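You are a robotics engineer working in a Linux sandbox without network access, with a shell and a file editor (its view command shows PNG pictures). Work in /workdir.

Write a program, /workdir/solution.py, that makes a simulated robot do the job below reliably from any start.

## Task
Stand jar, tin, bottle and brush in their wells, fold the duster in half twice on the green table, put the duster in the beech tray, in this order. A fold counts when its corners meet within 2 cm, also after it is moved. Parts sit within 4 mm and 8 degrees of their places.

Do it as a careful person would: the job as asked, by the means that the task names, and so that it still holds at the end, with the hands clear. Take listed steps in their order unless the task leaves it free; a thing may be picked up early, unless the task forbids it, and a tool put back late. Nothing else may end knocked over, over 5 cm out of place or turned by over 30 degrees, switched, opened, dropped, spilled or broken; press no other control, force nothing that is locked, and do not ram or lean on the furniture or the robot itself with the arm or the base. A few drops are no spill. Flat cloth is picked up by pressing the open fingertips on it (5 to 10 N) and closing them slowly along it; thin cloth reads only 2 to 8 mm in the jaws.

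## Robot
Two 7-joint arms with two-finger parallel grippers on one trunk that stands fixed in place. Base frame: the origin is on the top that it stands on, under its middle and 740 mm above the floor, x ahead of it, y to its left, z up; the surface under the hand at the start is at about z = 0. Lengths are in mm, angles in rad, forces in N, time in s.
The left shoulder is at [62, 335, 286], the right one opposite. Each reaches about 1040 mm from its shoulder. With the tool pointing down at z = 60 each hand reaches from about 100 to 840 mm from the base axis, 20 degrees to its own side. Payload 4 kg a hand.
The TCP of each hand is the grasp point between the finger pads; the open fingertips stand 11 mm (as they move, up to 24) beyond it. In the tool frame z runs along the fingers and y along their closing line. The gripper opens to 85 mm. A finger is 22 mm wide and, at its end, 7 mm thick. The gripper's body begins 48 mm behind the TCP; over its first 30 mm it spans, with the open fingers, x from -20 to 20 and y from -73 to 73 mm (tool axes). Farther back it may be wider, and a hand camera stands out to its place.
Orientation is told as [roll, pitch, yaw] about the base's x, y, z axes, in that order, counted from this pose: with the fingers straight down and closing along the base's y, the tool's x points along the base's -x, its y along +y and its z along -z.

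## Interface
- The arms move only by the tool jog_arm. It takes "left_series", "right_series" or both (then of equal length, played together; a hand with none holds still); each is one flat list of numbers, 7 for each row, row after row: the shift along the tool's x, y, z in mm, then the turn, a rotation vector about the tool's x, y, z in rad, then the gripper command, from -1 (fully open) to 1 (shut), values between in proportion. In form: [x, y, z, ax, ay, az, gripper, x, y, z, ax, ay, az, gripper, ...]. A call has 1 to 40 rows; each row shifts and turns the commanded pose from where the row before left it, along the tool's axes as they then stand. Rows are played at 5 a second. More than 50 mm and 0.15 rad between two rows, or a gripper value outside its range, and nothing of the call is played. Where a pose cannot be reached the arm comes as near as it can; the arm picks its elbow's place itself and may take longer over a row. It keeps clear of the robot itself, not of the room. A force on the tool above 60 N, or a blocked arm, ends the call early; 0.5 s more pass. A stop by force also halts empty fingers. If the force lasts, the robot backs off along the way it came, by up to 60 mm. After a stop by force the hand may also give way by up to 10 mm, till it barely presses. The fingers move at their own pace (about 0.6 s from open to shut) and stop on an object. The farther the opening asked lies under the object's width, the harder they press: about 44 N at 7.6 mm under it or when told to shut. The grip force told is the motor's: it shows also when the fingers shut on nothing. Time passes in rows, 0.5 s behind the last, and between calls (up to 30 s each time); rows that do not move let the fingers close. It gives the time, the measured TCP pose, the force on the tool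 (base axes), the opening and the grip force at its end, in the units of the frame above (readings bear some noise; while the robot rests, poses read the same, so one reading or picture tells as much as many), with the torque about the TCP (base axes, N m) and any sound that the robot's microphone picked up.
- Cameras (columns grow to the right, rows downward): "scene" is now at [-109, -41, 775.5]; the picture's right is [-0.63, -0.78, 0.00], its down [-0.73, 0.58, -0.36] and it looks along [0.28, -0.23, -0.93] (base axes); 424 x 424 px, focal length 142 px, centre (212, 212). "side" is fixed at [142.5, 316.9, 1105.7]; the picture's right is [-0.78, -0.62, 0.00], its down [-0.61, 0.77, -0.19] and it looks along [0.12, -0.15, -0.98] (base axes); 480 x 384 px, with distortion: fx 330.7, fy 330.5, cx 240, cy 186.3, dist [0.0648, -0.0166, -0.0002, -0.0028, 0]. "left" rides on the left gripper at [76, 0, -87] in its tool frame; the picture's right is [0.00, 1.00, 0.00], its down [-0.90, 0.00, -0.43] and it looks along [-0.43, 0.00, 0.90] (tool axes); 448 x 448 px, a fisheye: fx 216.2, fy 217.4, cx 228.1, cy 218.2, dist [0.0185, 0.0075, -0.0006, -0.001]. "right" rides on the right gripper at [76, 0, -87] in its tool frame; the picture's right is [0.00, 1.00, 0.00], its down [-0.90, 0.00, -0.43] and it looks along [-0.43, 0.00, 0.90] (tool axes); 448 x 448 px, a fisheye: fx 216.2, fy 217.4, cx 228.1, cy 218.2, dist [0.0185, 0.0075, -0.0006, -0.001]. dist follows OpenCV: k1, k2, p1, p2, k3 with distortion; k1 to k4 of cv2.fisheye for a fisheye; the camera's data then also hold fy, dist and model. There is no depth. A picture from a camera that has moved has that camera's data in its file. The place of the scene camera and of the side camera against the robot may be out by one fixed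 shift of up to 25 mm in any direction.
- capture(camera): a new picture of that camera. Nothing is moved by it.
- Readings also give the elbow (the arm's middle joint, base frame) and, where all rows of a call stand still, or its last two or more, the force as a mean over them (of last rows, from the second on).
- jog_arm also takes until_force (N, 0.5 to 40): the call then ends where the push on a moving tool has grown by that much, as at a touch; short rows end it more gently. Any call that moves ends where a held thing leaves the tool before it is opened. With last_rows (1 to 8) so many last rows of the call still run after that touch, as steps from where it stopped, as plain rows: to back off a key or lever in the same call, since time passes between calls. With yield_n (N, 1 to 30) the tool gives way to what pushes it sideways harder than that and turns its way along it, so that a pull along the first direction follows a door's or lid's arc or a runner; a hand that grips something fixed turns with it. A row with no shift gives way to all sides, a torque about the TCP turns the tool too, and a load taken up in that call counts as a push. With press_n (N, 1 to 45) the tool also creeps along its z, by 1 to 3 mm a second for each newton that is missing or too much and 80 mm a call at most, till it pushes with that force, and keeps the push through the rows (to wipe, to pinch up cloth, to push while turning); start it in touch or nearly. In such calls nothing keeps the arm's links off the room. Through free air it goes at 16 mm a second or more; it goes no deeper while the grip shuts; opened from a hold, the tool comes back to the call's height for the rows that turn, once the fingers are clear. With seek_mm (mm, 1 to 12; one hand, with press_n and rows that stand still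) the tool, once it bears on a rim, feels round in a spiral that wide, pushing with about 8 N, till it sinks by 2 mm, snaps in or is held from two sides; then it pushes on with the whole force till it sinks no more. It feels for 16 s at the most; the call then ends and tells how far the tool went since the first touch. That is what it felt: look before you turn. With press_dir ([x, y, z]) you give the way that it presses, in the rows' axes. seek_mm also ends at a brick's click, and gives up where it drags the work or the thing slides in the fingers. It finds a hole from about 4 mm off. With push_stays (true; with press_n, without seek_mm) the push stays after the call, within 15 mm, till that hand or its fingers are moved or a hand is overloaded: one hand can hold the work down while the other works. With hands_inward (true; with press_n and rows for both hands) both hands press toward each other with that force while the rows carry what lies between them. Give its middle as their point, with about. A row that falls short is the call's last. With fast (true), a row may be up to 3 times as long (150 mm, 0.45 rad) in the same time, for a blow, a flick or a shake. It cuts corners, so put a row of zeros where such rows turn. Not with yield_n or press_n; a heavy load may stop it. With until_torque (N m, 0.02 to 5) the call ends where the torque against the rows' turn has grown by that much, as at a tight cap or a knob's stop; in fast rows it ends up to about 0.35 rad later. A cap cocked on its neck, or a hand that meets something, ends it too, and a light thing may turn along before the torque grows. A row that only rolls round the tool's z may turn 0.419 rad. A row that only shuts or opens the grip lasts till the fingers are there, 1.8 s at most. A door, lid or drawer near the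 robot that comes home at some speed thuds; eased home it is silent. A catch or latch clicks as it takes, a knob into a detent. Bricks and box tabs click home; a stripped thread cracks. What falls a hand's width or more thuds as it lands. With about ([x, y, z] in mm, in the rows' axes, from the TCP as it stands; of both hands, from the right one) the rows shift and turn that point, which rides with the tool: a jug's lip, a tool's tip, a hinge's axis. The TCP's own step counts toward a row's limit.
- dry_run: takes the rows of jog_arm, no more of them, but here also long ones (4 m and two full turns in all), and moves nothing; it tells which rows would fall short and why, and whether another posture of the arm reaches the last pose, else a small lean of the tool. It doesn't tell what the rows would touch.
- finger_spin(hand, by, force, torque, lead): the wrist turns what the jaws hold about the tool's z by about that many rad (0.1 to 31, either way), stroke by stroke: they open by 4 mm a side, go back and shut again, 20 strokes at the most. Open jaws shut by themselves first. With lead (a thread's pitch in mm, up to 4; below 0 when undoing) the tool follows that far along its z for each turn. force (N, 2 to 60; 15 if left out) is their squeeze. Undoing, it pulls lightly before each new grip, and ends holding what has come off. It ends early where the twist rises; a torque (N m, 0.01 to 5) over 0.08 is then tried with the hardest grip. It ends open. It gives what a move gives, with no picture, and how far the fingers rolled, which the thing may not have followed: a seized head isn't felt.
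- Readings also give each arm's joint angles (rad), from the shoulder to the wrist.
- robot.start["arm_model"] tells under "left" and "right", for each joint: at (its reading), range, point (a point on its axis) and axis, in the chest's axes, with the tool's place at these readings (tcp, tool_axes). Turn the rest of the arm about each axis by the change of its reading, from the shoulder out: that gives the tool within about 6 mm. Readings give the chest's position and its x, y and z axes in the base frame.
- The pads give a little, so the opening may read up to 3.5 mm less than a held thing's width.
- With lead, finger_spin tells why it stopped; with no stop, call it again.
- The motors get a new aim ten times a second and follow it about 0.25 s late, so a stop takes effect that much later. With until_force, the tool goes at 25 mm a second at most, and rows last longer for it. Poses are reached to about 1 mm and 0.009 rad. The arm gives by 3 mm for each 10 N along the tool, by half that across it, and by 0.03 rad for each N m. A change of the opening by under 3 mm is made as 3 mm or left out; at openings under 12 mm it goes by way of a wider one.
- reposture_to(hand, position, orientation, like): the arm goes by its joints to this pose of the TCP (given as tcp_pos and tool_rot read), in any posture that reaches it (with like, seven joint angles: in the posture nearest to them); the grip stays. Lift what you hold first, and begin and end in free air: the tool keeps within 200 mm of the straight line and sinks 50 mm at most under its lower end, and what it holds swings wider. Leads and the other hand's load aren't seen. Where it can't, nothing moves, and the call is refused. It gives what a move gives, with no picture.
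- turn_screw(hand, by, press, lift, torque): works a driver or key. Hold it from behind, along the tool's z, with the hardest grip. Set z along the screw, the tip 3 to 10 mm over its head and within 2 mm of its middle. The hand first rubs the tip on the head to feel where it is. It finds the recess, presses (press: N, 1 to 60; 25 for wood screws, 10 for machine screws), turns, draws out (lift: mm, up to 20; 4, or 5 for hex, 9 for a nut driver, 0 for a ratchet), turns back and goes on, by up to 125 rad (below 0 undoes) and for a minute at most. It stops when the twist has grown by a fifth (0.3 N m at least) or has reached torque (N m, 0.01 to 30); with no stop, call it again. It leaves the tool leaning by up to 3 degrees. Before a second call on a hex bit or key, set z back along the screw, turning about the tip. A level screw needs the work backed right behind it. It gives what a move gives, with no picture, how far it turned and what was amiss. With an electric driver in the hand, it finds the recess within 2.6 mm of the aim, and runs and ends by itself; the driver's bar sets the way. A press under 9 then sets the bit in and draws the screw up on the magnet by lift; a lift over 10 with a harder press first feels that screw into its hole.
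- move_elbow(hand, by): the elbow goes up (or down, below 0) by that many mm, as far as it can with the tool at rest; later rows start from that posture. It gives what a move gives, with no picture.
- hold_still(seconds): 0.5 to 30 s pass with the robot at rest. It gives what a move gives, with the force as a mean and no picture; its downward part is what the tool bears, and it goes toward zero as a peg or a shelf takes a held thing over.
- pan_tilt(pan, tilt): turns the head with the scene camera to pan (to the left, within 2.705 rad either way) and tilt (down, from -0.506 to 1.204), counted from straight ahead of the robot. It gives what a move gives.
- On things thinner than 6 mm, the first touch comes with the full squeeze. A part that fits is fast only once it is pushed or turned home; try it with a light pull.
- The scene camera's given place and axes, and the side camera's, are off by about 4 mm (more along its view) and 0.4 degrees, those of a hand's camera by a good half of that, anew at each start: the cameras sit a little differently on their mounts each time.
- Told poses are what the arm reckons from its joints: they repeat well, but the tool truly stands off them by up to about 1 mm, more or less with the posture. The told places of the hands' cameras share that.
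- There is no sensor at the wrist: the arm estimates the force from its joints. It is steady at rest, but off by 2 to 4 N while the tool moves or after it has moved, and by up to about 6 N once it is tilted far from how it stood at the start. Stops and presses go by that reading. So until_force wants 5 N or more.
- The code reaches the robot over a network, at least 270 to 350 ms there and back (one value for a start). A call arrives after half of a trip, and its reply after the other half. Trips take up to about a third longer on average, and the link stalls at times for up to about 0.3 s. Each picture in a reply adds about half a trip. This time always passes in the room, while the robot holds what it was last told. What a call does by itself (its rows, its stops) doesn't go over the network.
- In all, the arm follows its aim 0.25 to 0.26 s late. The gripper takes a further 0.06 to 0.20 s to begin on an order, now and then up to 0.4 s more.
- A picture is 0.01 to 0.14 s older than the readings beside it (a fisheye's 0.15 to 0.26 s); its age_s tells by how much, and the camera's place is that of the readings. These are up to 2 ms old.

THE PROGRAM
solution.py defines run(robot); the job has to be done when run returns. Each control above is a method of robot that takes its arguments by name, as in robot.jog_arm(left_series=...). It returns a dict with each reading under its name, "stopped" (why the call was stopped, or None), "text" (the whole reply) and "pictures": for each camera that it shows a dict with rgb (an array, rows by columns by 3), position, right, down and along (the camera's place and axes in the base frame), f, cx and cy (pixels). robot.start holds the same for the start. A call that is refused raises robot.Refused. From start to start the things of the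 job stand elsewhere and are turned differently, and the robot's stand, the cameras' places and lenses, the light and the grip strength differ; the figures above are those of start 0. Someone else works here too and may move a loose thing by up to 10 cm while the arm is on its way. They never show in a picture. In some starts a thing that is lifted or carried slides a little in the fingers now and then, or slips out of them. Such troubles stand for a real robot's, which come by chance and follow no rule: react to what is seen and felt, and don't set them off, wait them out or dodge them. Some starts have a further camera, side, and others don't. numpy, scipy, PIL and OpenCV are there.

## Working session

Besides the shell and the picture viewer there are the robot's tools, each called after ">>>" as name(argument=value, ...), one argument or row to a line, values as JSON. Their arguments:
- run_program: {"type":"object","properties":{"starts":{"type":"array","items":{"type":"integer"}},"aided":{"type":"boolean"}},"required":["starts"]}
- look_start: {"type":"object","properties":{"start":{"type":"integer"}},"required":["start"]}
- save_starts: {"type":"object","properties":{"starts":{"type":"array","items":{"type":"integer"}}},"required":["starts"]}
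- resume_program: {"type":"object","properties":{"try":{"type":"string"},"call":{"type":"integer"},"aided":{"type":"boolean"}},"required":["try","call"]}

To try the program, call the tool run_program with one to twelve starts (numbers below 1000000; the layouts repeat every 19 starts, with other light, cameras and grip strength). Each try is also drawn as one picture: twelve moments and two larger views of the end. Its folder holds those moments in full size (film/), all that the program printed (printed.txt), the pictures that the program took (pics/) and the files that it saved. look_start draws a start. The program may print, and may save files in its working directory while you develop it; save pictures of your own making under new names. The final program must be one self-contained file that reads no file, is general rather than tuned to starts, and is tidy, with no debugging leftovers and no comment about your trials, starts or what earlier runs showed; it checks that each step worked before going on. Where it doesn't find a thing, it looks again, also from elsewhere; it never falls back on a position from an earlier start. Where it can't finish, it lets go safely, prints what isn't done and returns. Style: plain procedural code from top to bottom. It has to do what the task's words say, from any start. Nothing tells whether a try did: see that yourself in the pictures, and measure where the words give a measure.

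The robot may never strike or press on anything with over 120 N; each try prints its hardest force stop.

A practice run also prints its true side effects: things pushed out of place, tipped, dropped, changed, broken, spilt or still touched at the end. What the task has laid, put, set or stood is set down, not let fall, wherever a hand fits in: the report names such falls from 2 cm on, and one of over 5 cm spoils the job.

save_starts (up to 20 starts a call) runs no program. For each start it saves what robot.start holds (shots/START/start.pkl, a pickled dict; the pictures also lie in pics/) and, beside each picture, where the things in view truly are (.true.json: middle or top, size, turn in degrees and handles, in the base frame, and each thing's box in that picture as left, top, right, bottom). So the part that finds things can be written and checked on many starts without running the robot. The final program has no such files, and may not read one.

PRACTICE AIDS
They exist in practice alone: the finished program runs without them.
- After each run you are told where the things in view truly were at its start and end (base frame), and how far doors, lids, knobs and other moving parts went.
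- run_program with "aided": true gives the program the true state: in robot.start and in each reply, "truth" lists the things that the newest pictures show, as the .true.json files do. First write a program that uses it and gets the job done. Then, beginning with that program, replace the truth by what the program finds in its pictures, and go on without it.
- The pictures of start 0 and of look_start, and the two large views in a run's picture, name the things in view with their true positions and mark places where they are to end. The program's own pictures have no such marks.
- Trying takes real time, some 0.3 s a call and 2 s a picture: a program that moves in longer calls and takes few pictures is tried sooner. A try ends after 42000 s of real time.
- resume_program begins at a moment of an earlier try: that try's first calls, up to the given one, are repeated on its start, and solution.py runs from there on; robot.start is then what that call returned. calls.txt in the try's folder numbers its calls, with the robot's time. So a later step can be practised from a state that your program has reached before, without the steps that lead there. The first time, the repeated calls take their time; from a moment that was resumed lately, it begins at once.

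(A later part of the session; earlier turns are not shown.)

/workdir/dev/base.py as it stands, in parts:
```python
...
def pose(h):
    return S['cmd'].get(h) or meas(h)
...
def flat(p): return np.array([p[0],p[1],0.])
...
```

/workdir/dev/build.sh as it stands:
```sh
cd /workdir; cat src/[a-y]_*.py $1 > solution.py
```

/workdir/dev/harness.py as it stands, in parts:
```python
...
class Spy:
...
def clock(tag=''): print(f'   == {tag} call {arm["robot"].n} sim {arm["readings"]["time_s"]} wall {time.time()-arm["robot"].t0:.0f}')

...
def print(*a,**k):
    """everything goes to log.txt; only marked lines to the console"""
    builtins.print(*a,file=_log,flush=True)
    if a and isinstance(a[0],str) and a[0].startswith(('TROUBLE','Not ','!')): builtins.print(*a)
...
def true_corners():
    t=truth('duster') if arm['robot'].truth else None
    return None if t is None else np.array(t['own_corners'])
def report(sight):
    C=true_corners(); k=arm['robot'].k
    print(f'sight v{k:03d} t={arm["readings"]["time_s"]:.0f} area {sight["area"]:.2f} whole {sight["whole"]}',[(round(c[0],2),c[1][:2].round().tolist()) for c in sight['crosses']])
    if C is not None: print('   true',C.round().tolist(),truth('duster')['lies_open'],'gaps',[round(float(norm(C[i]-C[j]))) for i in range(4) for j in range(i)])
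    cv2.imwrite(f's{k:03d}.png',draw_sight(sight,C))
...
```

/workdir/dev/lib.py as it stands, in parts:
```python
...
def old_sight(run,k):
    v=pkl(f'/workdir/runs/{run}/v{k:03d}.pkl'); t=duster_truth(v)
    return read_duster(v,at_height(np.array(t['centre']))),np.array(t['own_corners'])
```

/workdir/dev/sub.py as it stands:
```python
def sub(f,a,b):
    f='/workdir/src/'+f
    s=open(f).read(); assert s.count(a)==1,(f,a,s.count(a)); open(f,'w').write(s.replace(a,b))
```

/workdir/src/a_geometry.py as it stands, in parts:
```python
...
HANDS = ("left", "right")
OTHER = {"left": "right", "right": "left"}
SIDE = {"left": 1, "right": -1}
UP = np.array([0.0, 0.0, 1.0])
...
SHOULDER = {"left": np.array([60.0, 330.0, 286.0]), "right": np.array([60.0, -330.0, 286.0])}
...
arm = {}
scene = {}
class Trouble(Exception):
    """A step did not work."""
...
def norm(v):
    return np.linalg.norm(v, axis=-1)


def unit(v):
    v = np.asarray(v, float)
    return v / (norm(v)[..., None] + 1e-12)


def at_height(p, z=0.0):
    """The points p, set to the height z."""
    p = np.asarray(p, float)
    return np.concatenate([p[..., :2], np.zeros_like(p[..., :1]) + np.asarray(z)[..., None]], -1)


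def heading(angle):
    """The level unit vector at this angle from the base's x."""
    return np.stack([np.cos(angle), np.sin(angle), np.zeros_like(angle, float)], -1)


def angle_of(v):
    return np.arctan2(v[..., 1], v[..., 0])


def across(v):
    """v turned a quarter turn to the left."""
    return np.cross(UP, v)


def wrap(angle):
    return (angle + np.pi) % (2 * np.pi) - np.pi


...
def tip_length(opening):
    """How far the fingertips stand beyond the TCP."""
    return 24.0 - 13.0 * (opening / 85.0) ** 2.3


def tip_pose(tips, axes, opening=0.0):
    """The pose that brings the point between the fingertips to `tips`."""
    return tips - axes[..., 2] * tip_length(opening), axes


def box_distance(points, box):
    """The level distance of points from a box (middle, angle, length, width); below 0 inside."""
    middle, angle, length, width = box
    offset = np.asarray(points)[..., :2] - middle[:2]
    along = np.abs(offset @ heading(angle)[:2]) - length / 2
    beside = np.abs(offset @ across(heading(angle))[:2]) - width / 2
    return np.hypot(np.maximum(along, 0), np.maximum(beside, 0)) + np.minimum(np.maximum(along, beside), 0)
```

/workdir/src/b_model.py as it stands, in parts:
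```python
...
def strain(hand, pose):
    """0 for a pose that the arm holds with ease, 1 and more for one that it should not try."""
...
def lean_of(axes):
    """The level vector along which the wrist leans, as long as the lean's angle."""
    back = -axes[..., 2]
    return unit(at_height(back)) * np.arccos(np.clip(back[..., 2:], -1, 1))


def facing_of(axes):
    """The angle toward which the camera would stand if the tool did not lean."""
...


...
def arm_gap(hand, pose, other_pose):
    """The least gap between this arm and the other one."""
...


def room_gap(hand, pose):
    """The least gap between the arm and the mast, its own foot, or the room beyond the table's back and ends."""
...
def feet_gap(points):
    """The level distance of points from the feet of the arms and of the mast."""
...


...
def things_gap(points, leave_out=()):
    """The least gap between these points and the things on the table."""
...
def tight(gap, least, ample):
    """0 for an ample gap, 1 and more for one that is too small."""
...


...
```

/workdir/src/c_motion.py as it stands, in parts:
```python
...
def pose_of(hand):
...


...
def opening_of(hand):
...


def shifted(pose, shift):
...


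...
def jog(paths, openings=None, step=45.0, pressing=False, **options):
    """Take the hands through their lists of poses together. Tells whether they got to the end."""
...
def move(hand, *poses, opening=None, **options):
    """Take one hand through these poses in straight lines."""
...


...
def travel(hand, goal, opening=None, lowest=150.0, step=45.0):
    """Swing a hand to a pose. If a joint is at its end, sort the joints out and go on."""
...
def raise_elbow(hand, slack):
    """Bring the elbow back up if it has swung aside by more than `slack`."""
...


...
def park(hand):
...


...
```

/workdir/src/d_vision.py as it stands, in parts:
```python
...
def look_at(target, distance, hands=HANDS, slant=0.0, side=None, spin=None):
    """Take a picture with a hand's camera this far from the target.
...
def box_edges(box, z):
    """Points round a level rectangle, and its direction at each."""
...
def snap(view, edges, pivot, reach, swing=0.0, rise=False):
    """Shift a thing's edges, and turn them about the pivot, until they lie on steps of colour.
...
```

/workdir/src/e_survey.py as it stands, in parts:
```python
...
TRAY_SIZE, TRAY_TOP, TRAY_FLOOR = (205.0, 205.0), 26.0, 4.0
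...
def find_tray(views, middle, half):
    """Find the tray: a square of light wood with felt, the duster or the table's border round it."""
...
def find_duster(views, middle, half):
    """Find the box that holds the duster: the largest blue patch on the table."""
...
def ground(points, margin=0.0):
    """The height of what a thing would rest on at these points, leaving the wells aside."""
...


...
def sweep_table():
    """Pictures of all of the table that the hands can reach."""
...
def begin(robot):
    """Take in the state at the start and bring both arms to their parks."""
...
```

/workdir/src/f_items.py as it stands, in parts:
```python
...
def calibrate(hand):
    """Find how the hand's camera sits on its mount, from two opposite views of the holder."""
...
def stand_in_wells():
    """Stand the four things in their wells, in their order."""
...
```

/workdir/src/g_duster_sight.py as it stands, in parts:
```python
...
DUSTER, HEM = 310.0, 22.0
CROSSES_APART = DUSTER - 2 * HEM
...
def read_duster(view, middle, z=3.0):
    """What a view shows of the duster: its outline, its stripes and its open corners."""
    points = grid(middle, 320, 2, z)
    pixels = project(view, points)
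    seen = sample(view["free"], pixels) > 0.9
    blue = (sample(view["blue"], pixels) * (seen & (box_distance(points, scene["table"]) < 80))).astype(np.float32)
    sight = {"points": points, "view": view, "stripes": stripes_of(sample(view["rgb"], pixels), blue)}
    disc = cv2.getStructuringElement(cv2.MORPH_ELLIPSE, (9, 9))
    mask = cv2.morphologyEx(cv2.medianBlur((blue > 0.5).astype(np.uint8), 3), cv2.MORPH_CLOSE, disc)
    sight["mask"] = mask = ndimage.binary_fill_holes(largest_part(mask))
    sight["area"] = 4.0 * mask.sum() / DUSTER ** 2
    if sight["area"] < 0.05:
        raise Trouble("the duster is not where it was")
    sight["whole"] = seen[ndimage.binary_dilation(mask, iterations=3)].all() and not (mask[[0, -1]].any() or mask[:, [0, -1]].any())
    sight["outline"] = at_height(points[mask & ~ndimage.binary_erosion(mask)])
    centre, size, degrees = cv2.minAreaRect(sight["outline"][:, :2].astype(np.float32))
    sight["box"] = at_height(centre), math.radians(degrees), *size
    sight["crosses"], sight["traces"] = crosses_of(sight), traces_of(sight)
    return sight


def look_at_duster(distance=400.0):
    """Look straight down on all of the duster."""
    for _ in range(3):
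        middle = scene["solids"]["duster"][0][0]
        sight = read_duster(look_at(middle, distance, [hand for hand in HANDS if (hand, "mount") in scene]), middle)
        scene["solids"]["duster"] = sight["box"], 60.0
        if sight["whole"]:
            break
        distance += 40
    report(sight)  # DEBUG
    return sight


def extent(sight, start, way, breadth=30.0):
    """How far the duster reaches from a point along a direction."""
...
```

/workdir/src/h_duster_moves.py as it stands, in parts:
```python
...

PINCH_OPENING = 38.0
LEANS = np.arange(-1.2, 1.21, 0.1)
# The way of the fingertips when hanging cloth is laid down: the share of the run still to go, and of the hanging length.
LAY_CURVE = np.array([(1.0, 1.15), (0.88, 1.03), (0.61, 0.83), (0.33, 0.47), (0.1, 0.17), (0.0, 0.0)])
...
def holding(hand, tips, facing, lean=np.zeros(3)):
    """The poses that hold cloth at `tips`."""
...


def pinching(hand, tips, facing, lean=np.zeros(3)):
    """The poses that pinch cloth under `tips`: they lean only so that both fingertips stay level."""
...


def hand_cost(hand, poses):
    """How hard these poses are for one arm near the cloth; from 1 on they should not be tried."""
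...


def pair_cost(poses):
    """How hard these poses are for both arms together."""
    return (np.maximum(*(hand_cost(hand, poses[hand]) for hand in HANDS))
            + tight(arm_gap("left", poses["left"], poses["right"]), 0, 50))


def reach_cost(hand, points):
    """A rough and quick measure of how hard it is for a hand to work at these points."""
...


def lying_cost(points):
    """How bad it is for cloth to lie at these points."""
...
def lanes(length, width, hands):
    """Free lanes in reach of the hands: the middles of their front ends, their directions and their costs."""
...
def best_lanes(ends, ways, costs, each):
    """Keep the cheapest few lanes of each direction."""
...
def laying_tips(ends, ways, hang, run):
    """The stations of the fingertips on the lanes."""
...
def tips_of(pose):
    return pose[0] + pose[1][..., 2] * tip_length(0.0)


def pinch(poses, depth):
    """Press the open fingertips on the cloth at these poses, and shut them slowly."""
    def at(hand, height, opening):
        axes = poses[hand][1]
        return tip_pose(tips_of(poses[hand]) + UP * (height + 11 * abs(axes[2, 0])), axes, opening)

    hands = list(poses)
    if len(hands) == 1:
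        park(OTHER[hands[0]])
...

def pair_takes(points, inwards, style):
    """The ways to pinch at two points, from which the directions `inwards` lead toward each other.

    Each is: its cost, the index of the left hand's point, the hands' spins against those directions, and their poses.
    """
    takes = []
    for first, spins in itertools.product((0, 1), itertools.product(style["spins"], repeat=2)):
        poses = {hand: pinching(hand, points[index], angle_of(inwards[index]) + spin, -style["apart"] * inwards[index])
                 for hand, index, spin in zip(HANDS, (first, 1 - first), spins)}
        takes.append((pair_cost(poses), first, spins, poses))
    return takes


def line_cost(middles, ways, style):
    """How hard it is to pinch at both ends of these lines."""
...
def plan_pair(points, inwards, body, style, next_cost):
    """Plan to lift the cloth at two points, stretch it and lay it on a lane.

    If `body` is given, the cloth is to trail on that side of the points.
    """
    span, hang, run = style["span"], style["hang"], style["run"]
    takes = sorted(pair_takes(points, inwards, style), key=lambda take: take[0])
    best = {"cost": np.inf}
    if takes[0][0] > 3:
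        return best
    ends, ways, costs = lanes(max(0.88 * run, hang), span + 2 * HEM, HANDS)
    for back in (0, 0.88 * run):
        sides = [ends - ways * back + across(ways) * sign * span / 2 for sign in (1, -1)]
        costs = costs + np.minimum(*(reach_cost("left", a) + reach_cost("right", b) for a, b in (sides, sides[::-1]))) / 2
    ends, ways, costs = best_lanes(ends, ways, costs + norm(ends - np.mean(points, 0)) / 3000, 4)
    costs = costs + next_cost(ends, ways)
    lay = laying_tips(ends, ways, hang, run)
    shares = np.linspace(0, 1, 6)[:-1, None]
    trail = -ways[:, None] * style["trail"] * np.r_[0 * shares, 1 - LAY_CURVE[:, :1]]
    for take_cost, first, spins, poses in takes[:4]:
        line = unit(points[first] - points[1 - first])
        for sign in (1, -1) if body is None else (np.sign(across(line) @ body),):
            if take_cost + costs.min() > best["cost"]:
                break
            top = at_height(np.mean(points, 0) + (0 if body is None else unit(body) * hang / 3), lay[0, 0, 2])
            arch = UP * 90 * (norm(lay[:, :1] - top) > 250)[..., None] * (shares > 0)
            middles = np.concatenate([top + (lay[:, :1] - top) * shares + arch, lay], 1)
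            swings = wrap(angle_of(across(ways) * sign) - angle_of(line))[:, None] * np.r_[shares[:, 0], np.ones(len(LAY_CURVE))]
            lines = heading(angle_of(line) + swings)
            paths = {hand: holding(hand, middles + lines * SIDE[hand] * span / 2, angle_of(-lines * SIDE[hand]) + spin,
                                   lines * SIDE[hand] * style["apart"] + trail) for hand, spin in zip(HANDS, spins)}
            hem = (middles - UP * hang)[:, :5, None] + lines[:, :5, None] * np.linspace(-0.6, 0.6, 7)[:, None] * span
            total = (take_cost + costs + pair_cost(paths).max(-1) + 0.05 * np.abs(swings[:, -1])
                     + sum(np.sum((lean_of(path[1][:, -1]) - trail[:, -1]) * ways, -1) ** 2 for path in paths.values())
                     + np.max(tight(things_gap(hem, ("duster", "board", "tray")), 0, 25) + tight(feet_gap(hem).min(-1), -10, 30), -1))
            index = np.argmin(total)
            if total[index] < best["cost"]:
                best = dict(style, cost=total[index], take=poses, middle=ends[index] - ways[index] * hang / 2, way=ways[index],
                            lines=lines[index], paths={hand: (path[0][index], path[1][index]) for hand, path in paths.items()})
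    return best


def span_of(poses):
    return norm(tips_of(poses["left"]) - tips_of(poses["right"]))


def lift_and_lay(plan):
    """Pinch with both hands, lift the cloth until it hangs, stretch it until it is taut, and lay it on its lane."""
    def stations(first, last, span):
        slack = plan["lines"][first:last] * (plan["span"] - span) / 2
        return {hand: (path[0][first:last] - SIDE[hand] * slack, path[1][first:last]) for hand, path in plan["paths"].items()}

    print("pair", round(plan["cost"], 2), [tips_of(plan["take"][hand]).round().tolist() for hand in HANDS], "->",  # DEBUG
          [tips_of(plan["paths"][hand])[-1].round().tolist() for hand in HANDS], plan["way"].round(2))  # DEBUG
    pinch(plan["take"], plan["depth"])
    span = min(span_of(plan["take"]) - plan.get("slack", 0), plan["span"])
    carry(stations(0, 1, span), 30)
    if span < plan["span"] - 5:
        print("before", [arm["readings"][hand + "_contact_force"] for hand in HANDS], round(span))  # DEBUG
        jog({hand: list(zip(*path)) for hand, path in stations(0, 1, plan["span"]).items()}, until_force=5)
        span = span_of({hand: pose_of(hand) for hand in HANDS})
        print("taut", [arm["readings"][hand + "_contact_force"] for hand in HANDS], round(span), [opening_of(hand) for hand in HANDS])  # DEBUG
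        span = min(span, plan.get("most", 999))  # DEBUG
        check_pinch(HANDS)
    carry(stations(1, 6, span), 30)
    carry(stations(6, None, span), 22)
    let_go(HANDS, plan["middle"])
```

View /workdir/out/t.png

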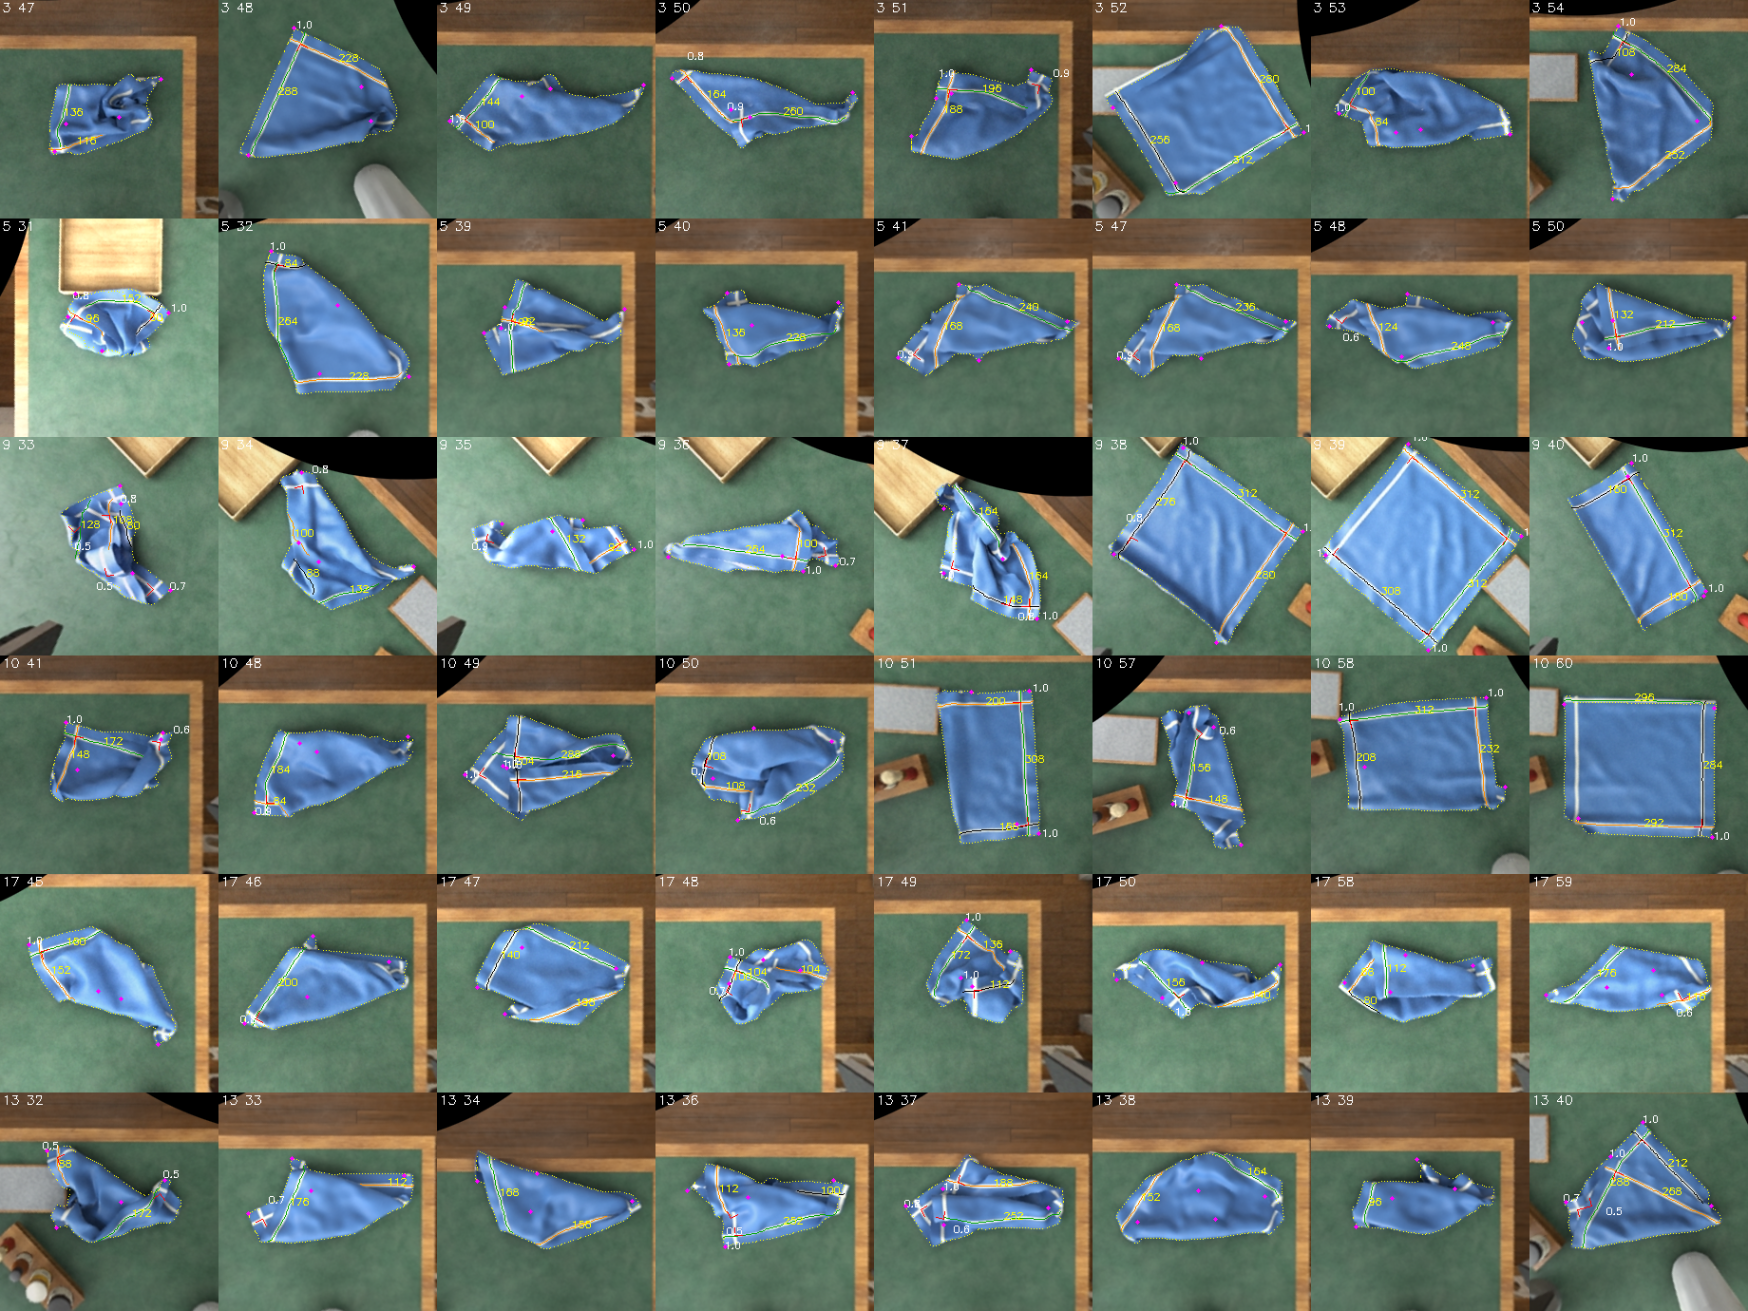

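```bash
cd /workdir; cat > /tmp/e.py <<'E'
exec(open('/workdir/dev/sub.py').read())
s=open('src/h_duster_moves.py').read()
a=s.index('def pinch(poses'); b=s.index('def pair_takes')
s=s[:a]+'''def holds(hand):
    return arm[hand, "opening"] < 1 and opening_of(hand) > 0.5


def pinch(poses, depth, width=PINCH_OPENING):
    """Press the open fingertips on the cloth at these poses, and shut them slowly."""
    def at(hand, height, opening):
        axes = poses[hand][1]
        return tip_pose(tips_of(poses[hand]) + UP * (height + 11 * abs(axes[2, 0])), axes, opening)

    hands = list(poses)
    if len(hands) == 1:
        park(OTHER[hands[0]])
    else:
        hands.sort(key=lambda hand: -arm_gap(hand, at(hand, 90, width), pose_of(OTHER[hand])))
        if arm_gap(hands[0], at(hands[0], 90, width), pose_of(hands[1])) < 100:
            park(hands[1])
    for hand in hands:
        travel(hand, at(hand, 90, width), opening=width)
        raise_elbow(hand, 80)
    jog({hand: [at(hand, 30, width)] for hand in hands})
    levels = dict.fromkeys(hands, -depth)
    if not jog({hand: [at(hand, -depth, width)] for hand in hands}, pressing=True, until_force=16):
        for hand in hands:
            move(hand, at(hand, -depth, width), until_force=6)
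            levels[hand] = max(pose_of(hand)[0][2] - at(hand, 0, width)[0][2] - 2, -depth)
    print("pressed", levels, [arm["readings"][hand + "_contact_force"][2] for hand in hands])  # DEBUG
    shares = (1.0, 0.7, 0.4, 0.0, 0.0, 0.0)
    jog({hand: [at(hand, levels[hand] + 0.6 * depth * (1 - share), width * share) for share in shares] for hand in hands},
        {hand: [width * share for share in shares] for hand in hands}, pressing=True)
    jog({hand: [at(hand, levels[hand] + height, 0.0) for height in (4, 8, 25)] for hand in hands})
    print("lifted", [opening_of(hand) for hand in hands])  # DEBUG
    arm["lifted"] = [opening_of(hand) for hand in hands]  # DEBUG
    for hand in hands:
        if not holds(hand):
            raise Trouble(f"the {hand} hand has not caught the duster")


def carry(paths, step):
    """Take the cloth through the hands' poses. If one of two hands loses it, the other goes on."""
    for _ in range(3):
        jog({hand: list(zip(*path)) for hand, path in paths.items()}, step=step)
        if not any(holds(hand) for hand in paths):
            raise Trouble("the duster has slipped out of the fingers")
        misses = np.max([norm(path[0] - pose_of(hand)[0]) for hand, path in paths.items()], 0)
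        if misses[-1] < 12:
            return
        print("carry", arm["readings"]["stopped"], misses.round())  # DEBUG
        ahead = min(np.argmin(misses) + 1, len(misses) - 1)
        paths = {hand: (path[0][ahead:], path[1][ahead:]) for hand, path in paths.items()}


def let_go(hands):
    """Set the cloth down, open the fingers and draw them out of it."""
    for _ in hands:
        heights = {hand: tips_of(pose_of(hand))[2] - ground(tips_of(pose_of(hand))) for hand in hands}
        if max(heights.values()) > 20:
            jog({hand: [shifted(pose_of(hand), UP * min(14 - heights[hand], 0))] for hand in hands}, until_force=8)
    for hand in hands:
        arm[hand, "opening"] = 30.0
    jog({hand: [shifted(pose_of(hand), UP * height) for height in (0, 0, 2, 25, 60, 100)] for hand in hands})


def expect_duster(middle):
    scene["solids"]["duster"] = (at_height(middle), 0.0, 250.0, 250.0), 60.0


def hang_and_lay(points, point_costs):
    """Lift the duster at one of these points until it hangs, and draw it out on the table where both hands reach it."""
    hang = 1.25 * DUSTER
    points, point_costs, facings = np.repeat(points, 12, 0), np.repeat(point_costs, 12), np.tile(np.arange(12) * np.pi / 6, len(points))
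    options = []
    for hand in HANDS:
        takes = pinching(hand, points, facings)
        take_costs = (hand_cost(hand, takes) + 0.03 * wrap(facings - angle_of(points - SHOULDER[hand])) ** 2
                      + footing_cost(takes))
        take = np.argmin(take_costs + point_costs)
        if take_costs[take] > 4:
            continue
        ends, ways, costs = lanes(hang + 20, 190, [hand])
        waists = [ends - ways * 0.6 * hang + across(ways) * aside for aside in (-100, 100)]
        costs = costs + sum(reach_cost(each, waist) for each in HANDS for waist in waists) / 2
        ends, ways, costs = best_lanes(ends, ways, costs + reach_cost(hand, ends) + reach_cost(hand, ends - ways * hang), 4)
        tips = laying_tips(ends, ways, hang, hang + 90)
        costs = costs + take_costs[take] + point_costs[take] + DICE.uniform(0, 0.3, len(costs))
        for quarter in range(4):
            facing = angle_of(ways)[:, None] + quarter * np.pi / 2
            paths = holding(hand, tips, facing + 0 * tips[..., 0])
            spins = wrap(facing - angle_of(tips - SHOULDER[hand]))
            total = costs + np.max(hand_cost(hand, paths) + 0.03 * spins ** 2, -1)
            best = np.argmin(total)
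            options.append((total[best], hand, (takes[0][take], takes[1][take]), (paths[0][best], paths[1][best]),
                            ends[best] - ways[best] * hang / 2))
    if not options:
        raise Trouble("no hand can get at the duster")
    cost, hand, take, path, middle = min(options, key=lambda option: option[0])
    print("hang", hand, round(cost, 2), tips_of(take).round(), "->", tips_of(path)[[0, -1]].round().tolist())  # DEBUG
    pinch({hand: take}, 1.0)
    heights = np.linspace(80, hang + 130, 6)
    inward = np.linspace(tips_of(take), scene["solids"]["duster"][0][0], 6)
    carry({hand: holding(hand, at_height(inward, heights), np.full(6, facing_of(take[1])))}, 40)
    over = holding(hand, at_height(tips_of(path)[0], heights[-1]), np.array(facing_of(path[1][0])))
    travel(hand, over, lowest=min(over[0][2], pose_of(hand)[0][2]), step=40)
    carry({hand: path}, 30)
    let_go([hand])
    expect_duster(middle)


'''+s[b:]
a=s.index('    print("pair"')
s=s[:a]+'''    print("pair", round(plan["cost"], 2), round(plan["span"]), [tips_of(plan["take"][hand]).round().tolist() for hand in HANDS], "->",  # DEBUG
          [tips_of(plan["paths"][hand])[-1].round().tolist() for hand in HANDS], plan["way"].round(2))  # DEBUG
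    pinch(plan["take"], plan["depth"])
    span = min(span_of(plan["take"]), plan["span"])
    carry(stations(0, 1, span), 30)
    if span < plan["span"] - 5:
        jog({hand: list(zip(*path)) for hand, path in stations(0, 1, plan["span"]).items()}, until_force=5)
        span = span_of({hand: pose_of(hand) for hand in HANDS}) - 6 * bool(arm["readings"]["stopped"])
        print("taut", round(span), arm["readings"]["stopped"])  # DEBUG
    carry(stations(1, 6, span), 30)
    carry(stations(6, None, span), 22)
    let_go(HANDS)
    expect_duster(plan["middle"])
'''
open('src/h_duster_moves.py','w').write(s)
sub('h_duster_moves.py','''def pair_cost(poses):''','''def footing_cost(poses):
    """How badly the open fingertips stand at these poses: both should be on the table, and at one height."""
    tips = tips_of(poses)[..., None, :] + poses[1][..., None, :, 1] * np.array([-26, 0, 26])[:, None]
    heights = np.array([ground(tips, margin) for margin in (-10, 10)])
    return np.ptp(heights, axis=(0, -1)) / 6 + tight(-box_distance(tips, scene["table"]).max(-1), 0, 10)


def pair_cost(poses):''')
sub('h_duster_moves.py','''        takes.append((pair_cost(poses), first, spins, poses))''','''        takes.append((pair_cost(poses) + sum(footing_cost(pose) for pose in poses.values()), first, spins, poses))''')
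sub('h_duster_moves.py','itertools.product(style["spins"], repeat=2)','itertools.product((0, np.pi), repeat=2)')
sub('h_duster_moves.py','''    If `body` is given, the cloth is to trail on that side of the points.
''','''    The cloth on the side `body` of the points is to trail behind them.
''')
sub('h_duster_moves.py','''PINCH_OPENING = 38.0
''','''PINCH_OPENING = 38.0
DICE = np.random.default_rng(0)
''')
sub('h_duster_moves.py','return pose[0] + pose[1][..., 2] * tip_length(0.0)','return pose[0] + pose[1][..., 2] * tip_length(0.0)')
s=open('src/h_duster_moves.py').read()
a=s.index('    span, hang, run = style'); b=s.index('def span_of')
s=s[:a]+'''    span, hang, run = style["span"], style["hang"], style["run"]
    takes = sorted(pair_takes(points, inwards, style), key=lambda take: take[0])
    best = {"cost": np.inf}
    if takes[0][0] > 3:
        return best
    ends, ways, costs = lanes(max(0.88 * run, hang), style["width"], HANDS)
    for back in (0, 0.88 * run):
        sides = [ends - ways * back + across(ways) * sign * span / 2 for sign in (1, -1)]
        costs = costs + np.minimum(*(reach_cost("left", a) + reach_cost("right", b) for a, b in (sides, sides[::-1]))) / 2
    ends, ways, costs = best_lanes(ends, ways, costs + norm(ends - np.mean(points, 0)) / 3000, 4)
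    costs = costs + next_cost(ends, ways)
    lay = laying_tips(ends, ways, hang, run)
    shares = np.linspace(0, 1, 6)[:-1, None]
    trail = -ways[:, None] * style["trail"] * np.r_[0 * shares, 1 - LAY_CURVE[:, :1]]
    top = at_height(np.mean(points, 0) + unit(body) * style["draw"], lay[0, 0, 2])
    arch = UP * 90 * (norm(lay[:, :1] - top) > 250)[..., None] * (shares > 0)
    middles = np.concatenate([top + (lay[:, :1] - top) * shares + arch, lay], 1)
    for take_cost, first, spins, poses in takes[:4]:
        if take_cost + costs.min() > best["cost"]:
            break
        line = unit(points[first] - points[1 - first])
        swings = wrap(angle_of(across(ways) * np.sign(across(line) @ body)) - angle_of(line))
        lines = heading(angle_of(line) + swings[:, None] * np.r_[shares[:, 0], np.ones(len(LAY_CURVE))])
        paths = {hand: holding(hand, middles + lines * SIDE[hand] * span / 2, angle_of(-lines * SIDE[hand]) + spin,
                               lines * SIDE[hand] * style["apart"] + trail) for hand, spin in zip(HANDS, spins)}
        hem = (middles - UP * hang)[:, :5, None] + lines[:, :5, None] * np.linspace(-0.5, 0.5, 7)[:, None] * style["width"]
        total = (take_cost + costs + 1.5 * pair_cost(paths).max(-1) + 0.05 * np.abs(swings)
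                 + sum(np.sum((lean_of(path[1][:, -1]) - trail[:, -1]) * ways, -1) ** 2 for path in paths.values())
                 + np.max(tight(things_gap(hem, ("duster", "board", "tray")), 0, 25) + tight(feet_gap(hem).min(-1), -10, 30), -1))
        index = np.argmin(total)
        if total[index] < best["cost"]:
            best = dict(style, cost=total[index], take=poses, middle=ends[index] - ways[index] * hang / 2, way=ways[index],
                        lines=lines[index], paths={hand: (path[0][index], path[1][index]) for hand, path in paths.items()})
    return best


'''+s[b:]
open('src/h_duster_moves.py','w').write(s)

sub('g_duster_sight.py','''    for _ in range(3):
        middle = scene["solids"]["duster"][0][0]
        sight = read_duster(look_at(middle, distance, [hand for hand in HANDS if (hand, "mount") in scene]), middle)
        scene["solids"]["duster"] = sight["box"], 60.0
        if sight["whole"]:
            break
        distance += 40
    report(sight)  # DEBUG
    return sight
''','''    sight = None
    for attempt in range(4):
        middle = scene["solids"]["duster"][0][0]
        sight = read_duster(look_at(middle, distance + 40 * attempt, [hand for hand in HANDS if (hand, "mount") in scene]), middle)
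        if sight is None:
            find_duster(sweep_table(), scene["table"][0], 750)
            continue
        scene["solids"]["duster"] = sight["box"], 60.0
        if sight["whole"] and norm(sight["box"][0] - middle) < distance / 4:
            break
    if sight is None:
        raise Trouble("the duster cannot be made out")
    report(sight)  # DEBUG
    return sight
''')
sub('g_duster_sight.py','''        raise Trouble("the duster is not where it was")
''','''        return None
''')
sub('g_duster_sight.py','''its stripes and its open corners."""''','''its stripes and its open corners. None if it is not there."""''')
E
python3 /tmp/e.py; cat > src/i_duster.py <<'E'


# ---------------------------------------------------------------- spreading, folding and putting away

# How two hands lift and lay the cloth: the distance between them, the cloth's width and hanging length, the run of the
# lay, how far they draw back as they lift, how far the wrists lean apart and trail, and how deep the fingertips press.
SPREAD = dict(span=206.0, width=DUSTER, hang=DUSTER - 32, run=DUSTER + 60, draw=90.0, apart=0.0, trail=0.45, depth=1.0)
FIRST_FOLD = dict(span=278.0, width=DUSTER, hang=150.0, run=255.0, draw=0.0, apart=0.0, trail=0.0, depth=1.0)
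SECOND_FOLD = dict(span=117.0, width=DUSTER / 2, hang=150.0, run=255.0, draw=0.0, apart=0.25, trail=0.0, depth=2.5)
# A pinch creases the cloth, so it keeps this far from the crosses.
CORNER_CLEARANCE = 30.0


def flat_square(sight):
    """The four crosses in their order round the duster if it lies flat, else None."""
    if len(sight["crosses"]) < 4:
        return None
    places = np.array([cross[1] for cross in sight["crosses"][:4]])
    places = places[np.argsort(angle_of(places - places.mean(0)))]
    sides, diagonals = norm(places - np.roll(places, 1, 0)), norm(places[:2] - places[2:])
    print("square", sides.round(), diagonals.round())  # DEBUG
    return places if np.abs(sides - CROSSES_APART).max() < 9 and abs(diagonals[0] - diagonals[1]) < 14 else None


def clear_part(sight, trace):
    """The part of a trace that is neither near its ends nor near a corner."""
    clear = np.all([norm(trace - cross[1]) > CORNER_CLEARANCE for cross in sight["crosses"]] + [np.ones(len(trace))], 0)
    usable = 5 + np.flatnonzero(clear[5:-5])
    return trace[usable[0]:usable[-1] + 1] if len(usable) else trace[:0]


def edge_holds(sight):
    """Pairs of points that seem to lie on one edge, best first: (cost, points, their ways to each other, span)."""
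    pairs = []
    for trace in sight["traces"]:
        part = clear_part(sight, trace)
        excess = max(len(part) - int(SPREAD["span"] / 4), 0) // 2
        part = part[excess:len(part) - excess]
        if len(part) > 27:
            span = 4.0 * (len(part) - 1)
            inwards = unit(part[8] - part[0]), unit(part[-9] - part[-1])
            pairs.append(((SPREAD["span"] - span) / 50, (part[0], part[-1]), inwards, span))
    for (score_a, a, arms_a), (score_b, b, arms_b) in itertools.combinations(sight["crosses"], 2):
        line = unit(b - a)
        inwards = arms_a[np.argmax(arms_a @ line)], arms_b[np.argmax(arms_b @ -line)]
        points = a + inwards[0] * CORNER_CLEARANCE, b + inwards[1] * CORNER_CLEARANCE
        straight = min(inwards[0] @ line, inwards[1] @ -line)
        if 110 < norm(points[1] - points[0]) < SPREAD["span"] + 10 and straight > 0.75:
            pairs.append((2.4 - score_a - score_b + 4 * (1 - straight), points, inwards, SPREAD["span"]))
    return sorted(((cost + DICE.uniform(0, 0.4), *rest) for cost, *rest in pairs), key=lambda pair: pair[0])


def loose_ends(sight):
    """Points to lift the duster by, and their costs: best are those on a stripe and far from its middle."""
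    inner = at_height(sight["points"][ndimage.binary_erosion(sight["mask"], iterations=6)][::25])
    parts = [clear_part(sight, trace) for trace in sight["traces"]]
    ends = [part[index] for part in parts if len(part) for index in (0, -1)]
    ends += [place + way * CORNER_CLEARANCE for _, place, ways in sight["crosses"] for way in ways]
    points = np.concatenate([inner, np.reshape(ends, (-1, 3))])
    costs = (np.arange(len(points)) < len(inner)) - norm(points - sight["box"][0]) / 200
    return points, costs + DICE.uniform(0, 0.4, len(points))


def plan_spread(sight):
    """The best plan to open the duster further with both hands."""
    def next_cost(ends, ways):
        middles = ends - ways * CROSSES_APART / 2
        return np.minimum(*(line_cost(middles, line, FIRST_FOLD) for line in (ways, across(ways))))

    best = {"cost": np.inf}
    for cost, points, inwards, span in edge_holds(sight)[:4]:
        if cost + 0.3 < best["cost"]:
            side = across(unit(points[1] - points[0]))
            body = side * np.sign(side @ (at_height(sight["points"][sight["mask"]].mean(0)) - np.mean(points, 0)))
            plan = plan_pair(points, inwards, body, dict(SPREAD, span=span, apart=0.25 * (span < 160)), next_cost)
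            print("edge", round(span), round(cost, 2), round(plan["cost"], 2))  # DEBUG
            best = min(best, dict(plan, cost=plan["cost"] + cost), key=lambda option: option["cost"])
    return best


def release_duster():
    """After a mishap: set the cloth down and lift the hands clear."""
    shut = [hand for hand in HANDS if arm[hand, "opening"] < 1]
    if shut:
        expect_duster(np.mean([pose_of(hand)[0] for hand in shut], 0))
    if any(holds(hand) for hand in shut):
        let_go(shut)
    for hand in HANDS:
        move(hand, (at_height(pose_of(hand)[0], max(pose_of(hand)[0][2], 160)), pose_of(hand)[1]), opening=PINCH_OPENING)


def spread_duster():
    """Work the duster until it lies flat. Gives its four crosses."""
    for _ in range(14):
        try:
            sight = look_at_duster()
            square = flat_square(sight)
            if square is not None:
                return square
            plan = plan_spread(sight)
            if plan["cost"] < 8:
                lift_and_lay(plan)
            else:
                hang_and_lay(*loose_ends(sight))
        except Trouble as trouble:
            print(f"Looking again: {trouble}.")
            release_duster()
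    raise Trouble("the duster could not be spread")


def plan_fold(lines, bias, style, next_cost):
    """The cloth is to hang from one of these middle lines, so that its halves fall together, and be laid down like that.

    The half that comes to lie on top gains length as it is laid, so it is given less by `bias`.
    """
    plans = []
    for (a, b), sign in itertools.product(lines, (1, -1)):
        line = unit(b - a)
        upper = across(line) * sign
        plans.append(plan_pair((a + upper * bias, b + upper * bias), (line, -line), upper, dict(style, span=norm(b - a)), next_cost))
    plan = min(plans, key=lambda option: option["cost"])
    if plan["cost"] > 8:
        raise Trouble("the hands cannot fold the duster where it lies")
    return plan


def plan_first_fold(square, bias):
    def next_cost(ends, ways):
        return line_cost(ends - ways * DUSTER / 4, ways, SECOND_FOLD)

    lines = []
    for corners in (square, np.roll(square, 1, 0)):
        a, b = corners[:2].mean(0), corners[2:].mean(0)
        lines.append((a - 6 * unit(b - a), b + 6 * unit(b - a)))
    return plan_fold(lines, bias, FIRST_FOLD, next_cost)


def plan_second_fold(line, bias):
    def next_cost(ends, ways):
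        return reach_cost("left", ends) + 2 * lying_cost((ends - ways * DUSTER / 4)[:, None])

    return plan_fold([line], bias, SECOND_FOLD, next_cost)


def half_fold(sight):
    """Measure the duster after the first fold. Gives the two points of its middle line at which to pinch."""
    pairs = [(a[1], b[1], a[2].sum(0) + b[2].sum(0)) for a, b in itertools.combinations(sight["crosses"], 2)
             if abs(norm(a[1] - b[1]) - CROSSES_APART) < 10]
    if not pairs:
        raise Trouble("the first fold has no straight open edge")
    a, b, body = pairs[0]
    along = unit(b - a)
    inward = across(along) * np.sign(across(along) @ body)
    middle = (a + b) / 2
    depths = [extent(sight, middle + along * s, inward) for s in (-100, 0, 100)]
    hems = [extent(sight, middle + along * s, -inward) for s in (-100, 0, 100)]
    ends = [[extent(sight, middle + inward * s, along * sign) for sign in (-1, 1)] for s in (25, 95)]
    print("half", round(norm(b - a)), np.round(depths, 1), np.round(hems, 1), np.round(ends).tolist())  # DEBUG
    shifts = [(far - near) / 2 for near, far in ends]
    return (middle + along * shifts[0] + inward * (max(0, 2 * (depths[1] - 131)) - HEM + 18),
            middle + along * shifts[1] + inward * (depths[1] - 22))


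def tray_edges():
    box = scene["solids"]["tray"][0]
    return np.concatenate([box_edges((*box[:2], *np.subtract(box[2:], wall)), TRAY_TOP) for wall in (0, 10)])


def look_at_tray():
    """Look straight down on the tray and fit its rim."""
    for _ in range(3):
        middle = scene["solids"]["tray"][0][0]
        view = look_at(middle + UP * TRAY_TOP, 320, [hand for hand in HANDS if (hand, "mount") in scene])
        find_tray([view], middle, 300)
        middle, angle = scene["solids"]["tray"][0][:2]
        contrast, shift, swing = snap(view, tray_edges(), middle, 10.0, 0.06)
        print("tray", round(contrast, 2), (middle + shift).round(), round(math.degrees(angle + swing), 1))  # DEBUG
        if contrast > 0.6:
            scene["solids"]["tray"] = (middle + shift, angle + swing, *TRAY_SIZE), TRAY_TOP
            return
    raise Trouble("the tray cannot be made out")


def fold_edge(sight, way):
    """The middle of the quartered duster's edge that lies about in this direction, and that edge's outward direction."""
    middle, angle = sight["box"][:2]
    outward = max(heading(angle + np.arange(4) * np.pi / 2), key=lambda each: each @ way)
    return middle + outward * extent(sight, middle, outward, 60.0), outward


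def carry_to_tray(edge, outward, inset, width):
    """Pinch the folded duster at the middle of its thick edge, and lay it in the tray."""
    tray, angle = scene["solids"]["tray"][0][:2]
    hang, options = DUSTER / 2 - 10, []
    for hand, spin, quarter in itertools.product(HANDS, (-np.pi / 2, np.pi / 2), range(4)):
        way = heading(angle + quarter * np.pi / 2)
        take = pinching(hand, edge - outward * inset, angle_of(outward) + spin)
        tips = laying_tips(tray + way * (DUSTER / 4 - 12), way, hang, 230.0) + UP * np.array([26, 26, 22, 14, 8, TRAY_FLOOR])[:, None]
        path = holding(hand, tips, np.full(len(tips), angle_of(way) + spin))
        hem = at_height(tips[:3, None] + across(way) * np.linspace(-80, 80, 5)[:, None], 20.0).reshape(-1, 3)
        spins = wrap(angle_of(way) + spin - angle_of(tips - SHOULDER[hand]))
        cost = (hand_cost(hand, take) + footing_cost(take) + np.max(strain(hand, path) + tight(room_gap(hand, path), 10, 50))
                + 0.03 * np.max(spins ** 2) + 2 * (lean_of(path[1][-1]) @ way) ** 2 + 0.3 * norm(lean_of(path[1][-1])) ** 2
                + tight(things_gap(hem, ("duster", "board", "tray")), 0, 25) + tight(feet_gap(hem).min(), -10, 30))
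        options.append((cost, hand, take, path, way))
    cost, hand, take, path, way = min(options, key=lambda option: option[0])
    print("to tray", hand, round(cost, 2), way.round(2), lean_of(path[1][-1]).round(2))  # DEBUG
    if cost > 5:
        raise Trouble("no hand can take the duster from there to the tray")
    pinch({hand: take}, 1.0, width)
    heights = np.linspace(60, hang + 130, 5)
    inward = np.linspace(tips_of(take), edge - outward * DUSTER / 4, 5)
    carry({hand: holding(hand, at_height(inward, heights), np.full(5, facing_of(take[1])))}, 25)
    over = holding(hand, at_height(tips_of(path)[0], heights[-1]), np.array(facing_of(path[1][0])))
    travel(hand, over, lowest=min(over[0][2], pose_of(hand)[0][2]), step=30)
    carry({hand: path}, 20)
    let_go([hand])
    expect_duster(tray)
    return way
E
cat > dev/x8.py <<'E'
import json
def gaps():
    C=true_corners(); return [round(float(norm(C[i]-C[j]))) for i in range(4) for j in range(i)]
def rec(stage,way,**k):
    C=true_corners(); o=np.argsort(-C[:,2])
    d=dict(stage=stage,v=arm['robot'].k,t=arm['readings']['time_s'],way=np.round(way,3).tolist(),C=C.tolist(),lifted=arm.get('lifted'),**k)
    open('rec.jsonl','a').write(json.dumps(d)+'\n')
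def leans(p): return [round(float(-lean_of(p['paths'][h][1][-1])@p['way']),2) for h in HANDS]
def run(robot):
    spy=Spy(robot); spy.quiet=True; R=np.random.default_rng(int(abs(robot.start['left_tcp_pos'][0])*10)); out=[]
    begin(spy)
    try:
        stand_in_wells(); clock('items')
        for h in HANDS: calibrate(h)
        while arm['readings']['time_s']<LIMIT:
            try:
                square=spread_duster(); clock('flat'); rec('flat',[0,0,0]); out.append(f'F{arm["readings"]["time_s"]:.0f}')
                b=float(R.choice([3,6])); p=plan_first_fold(square,b); lift_and_lay(p)
                s=look_at_duster(340.); rec('half',p['way'],bias=b,lean=leans(p),cost=p['cost']); out.append(f'h{sorted(gaps())[1]}')
                b=float(R.choice([8,14])); p=plan_second_fold(half_fold(s),b); lift_and_lay(p)
                look_at_tray()
                s=look_at_duster(260.); rec('quarter',p['way'],bias=b,lean=leans(p),cost=p['cost']); out.append(f'q{max(gaps())}')
                inset,width=[(14,38),(20,55)][R.integers(2)]
                way=carry_to_tray(*fold_edge(s,p['way']),inset,width)
                s=look_at_duster(260.); rec('tray',way,inset=inset,width=width); out.append(f't{max(gaps())}')
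            except Trouble as t:
                print('Again:',t); out.append('x'); release_duster()
    except Trouble as t: print('TROUBLE',t)
    except Exception: print('TROUBLE',traceback.format_exc()[-600:])
    clock('end'); print('!',*out)
LIMIT=1300
E
sh dev/build.sh "dev/harness.py dev/x8.py"; cat > /tmp/a.py <<'E'
exec(open('/workdir/dev/lib.py').read())
class Stop(Exception): pass
def pinch(*a): raise Stop()
for st,k in ((3,48),(3,49),(5,31),(5,41),(9,36),(13,40)):
    s,C=old_sight(f'031_start{st}',k); scene['solids']['duster']=s['box'],60.; t=time.time()
    p=plan_spread(s); print(st,k,round(p['cost'],2),round(time.time()-t,1))
    try: hang_and_lay(*loose_ends(s))
    except Stop: pass
s,C=old_sight('031_start9',39); scene['solids']['duster']=s['box'],60.;t=time.time(); print(plan_first_fold(flat_square(s),4)['cost'],time.time()-t)
s,C=old_sight('031_start9',40); scene['solids']['duster']=s['box'],60.;t=time.time(); print(plan_second_fold(half_fold(s),4)['cost'],time.time()-t)
s,C=old_sight('031_start9',41); scene['solids']['duster']=s['box'],60.
try: carry_to_tray(*fold_edge(s,np.array([.94,.34,0])),14,38)
except Stop: pass
E
python3 /tmp/a.py
```

```text
edge 200 0.37 1.52
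edge 152 1.19 3.0
3 48 1.89 2.0
hang right -0.5 [142. -72.   0.] -> [[370.0, 78.0, 446.0], [370.0, -400.0, 11.0]]
3 49 inf 0.0
hang right -0.68 [ 371. -421.    0.] -> [[390.0, 78.0, 446.0], [390.0, -400.0, 11.0]]
edge 206 1.38 inf
5 31 inf 0.0
hang left 0.15 [220. 807.   0.] -> [[469.0, 54.0, 446.0], [230.0, -360.0, 11.0]]
edge 200 0.35 1.0
5 41 1.35 1.2
hang right -0.58 [ 423. -440.    0.] -> [[410.0, 58.0, 446.0], [410.0, -420.0, 11.0]]
edge 188 0.67 0.71
9 36 1.38 1.0
hang left -0.19 [489. 221.   0.] -> [[281.0, 86.0, 446.0], [520.0, 500.0, 11.0]]
edge 200 0.35 3.48
edge 192 0.66 10.45
edge 206 1.43 2.87
edge 132 1.64 6.54
13 40 3.84 4.2
hang right -0.23 [ 323. -197.    0.] -> [[360.0, 38.0, 446.0], [360.0, -440.0, 11.0]]
square [262. 263. 262. 264.] [376. 367.]
0.10095891342339204 3.32757306098938
half 265 [132.7 132.2 132.8] [23.3 25.7 23.4] [[163.0, 157.0], [162.0, 155.0]]
0.21441682257121136 1.3360264301300049
to tray left 0.03 [-0.72 -0.69  0.  ] [0. 0. 0.]
```

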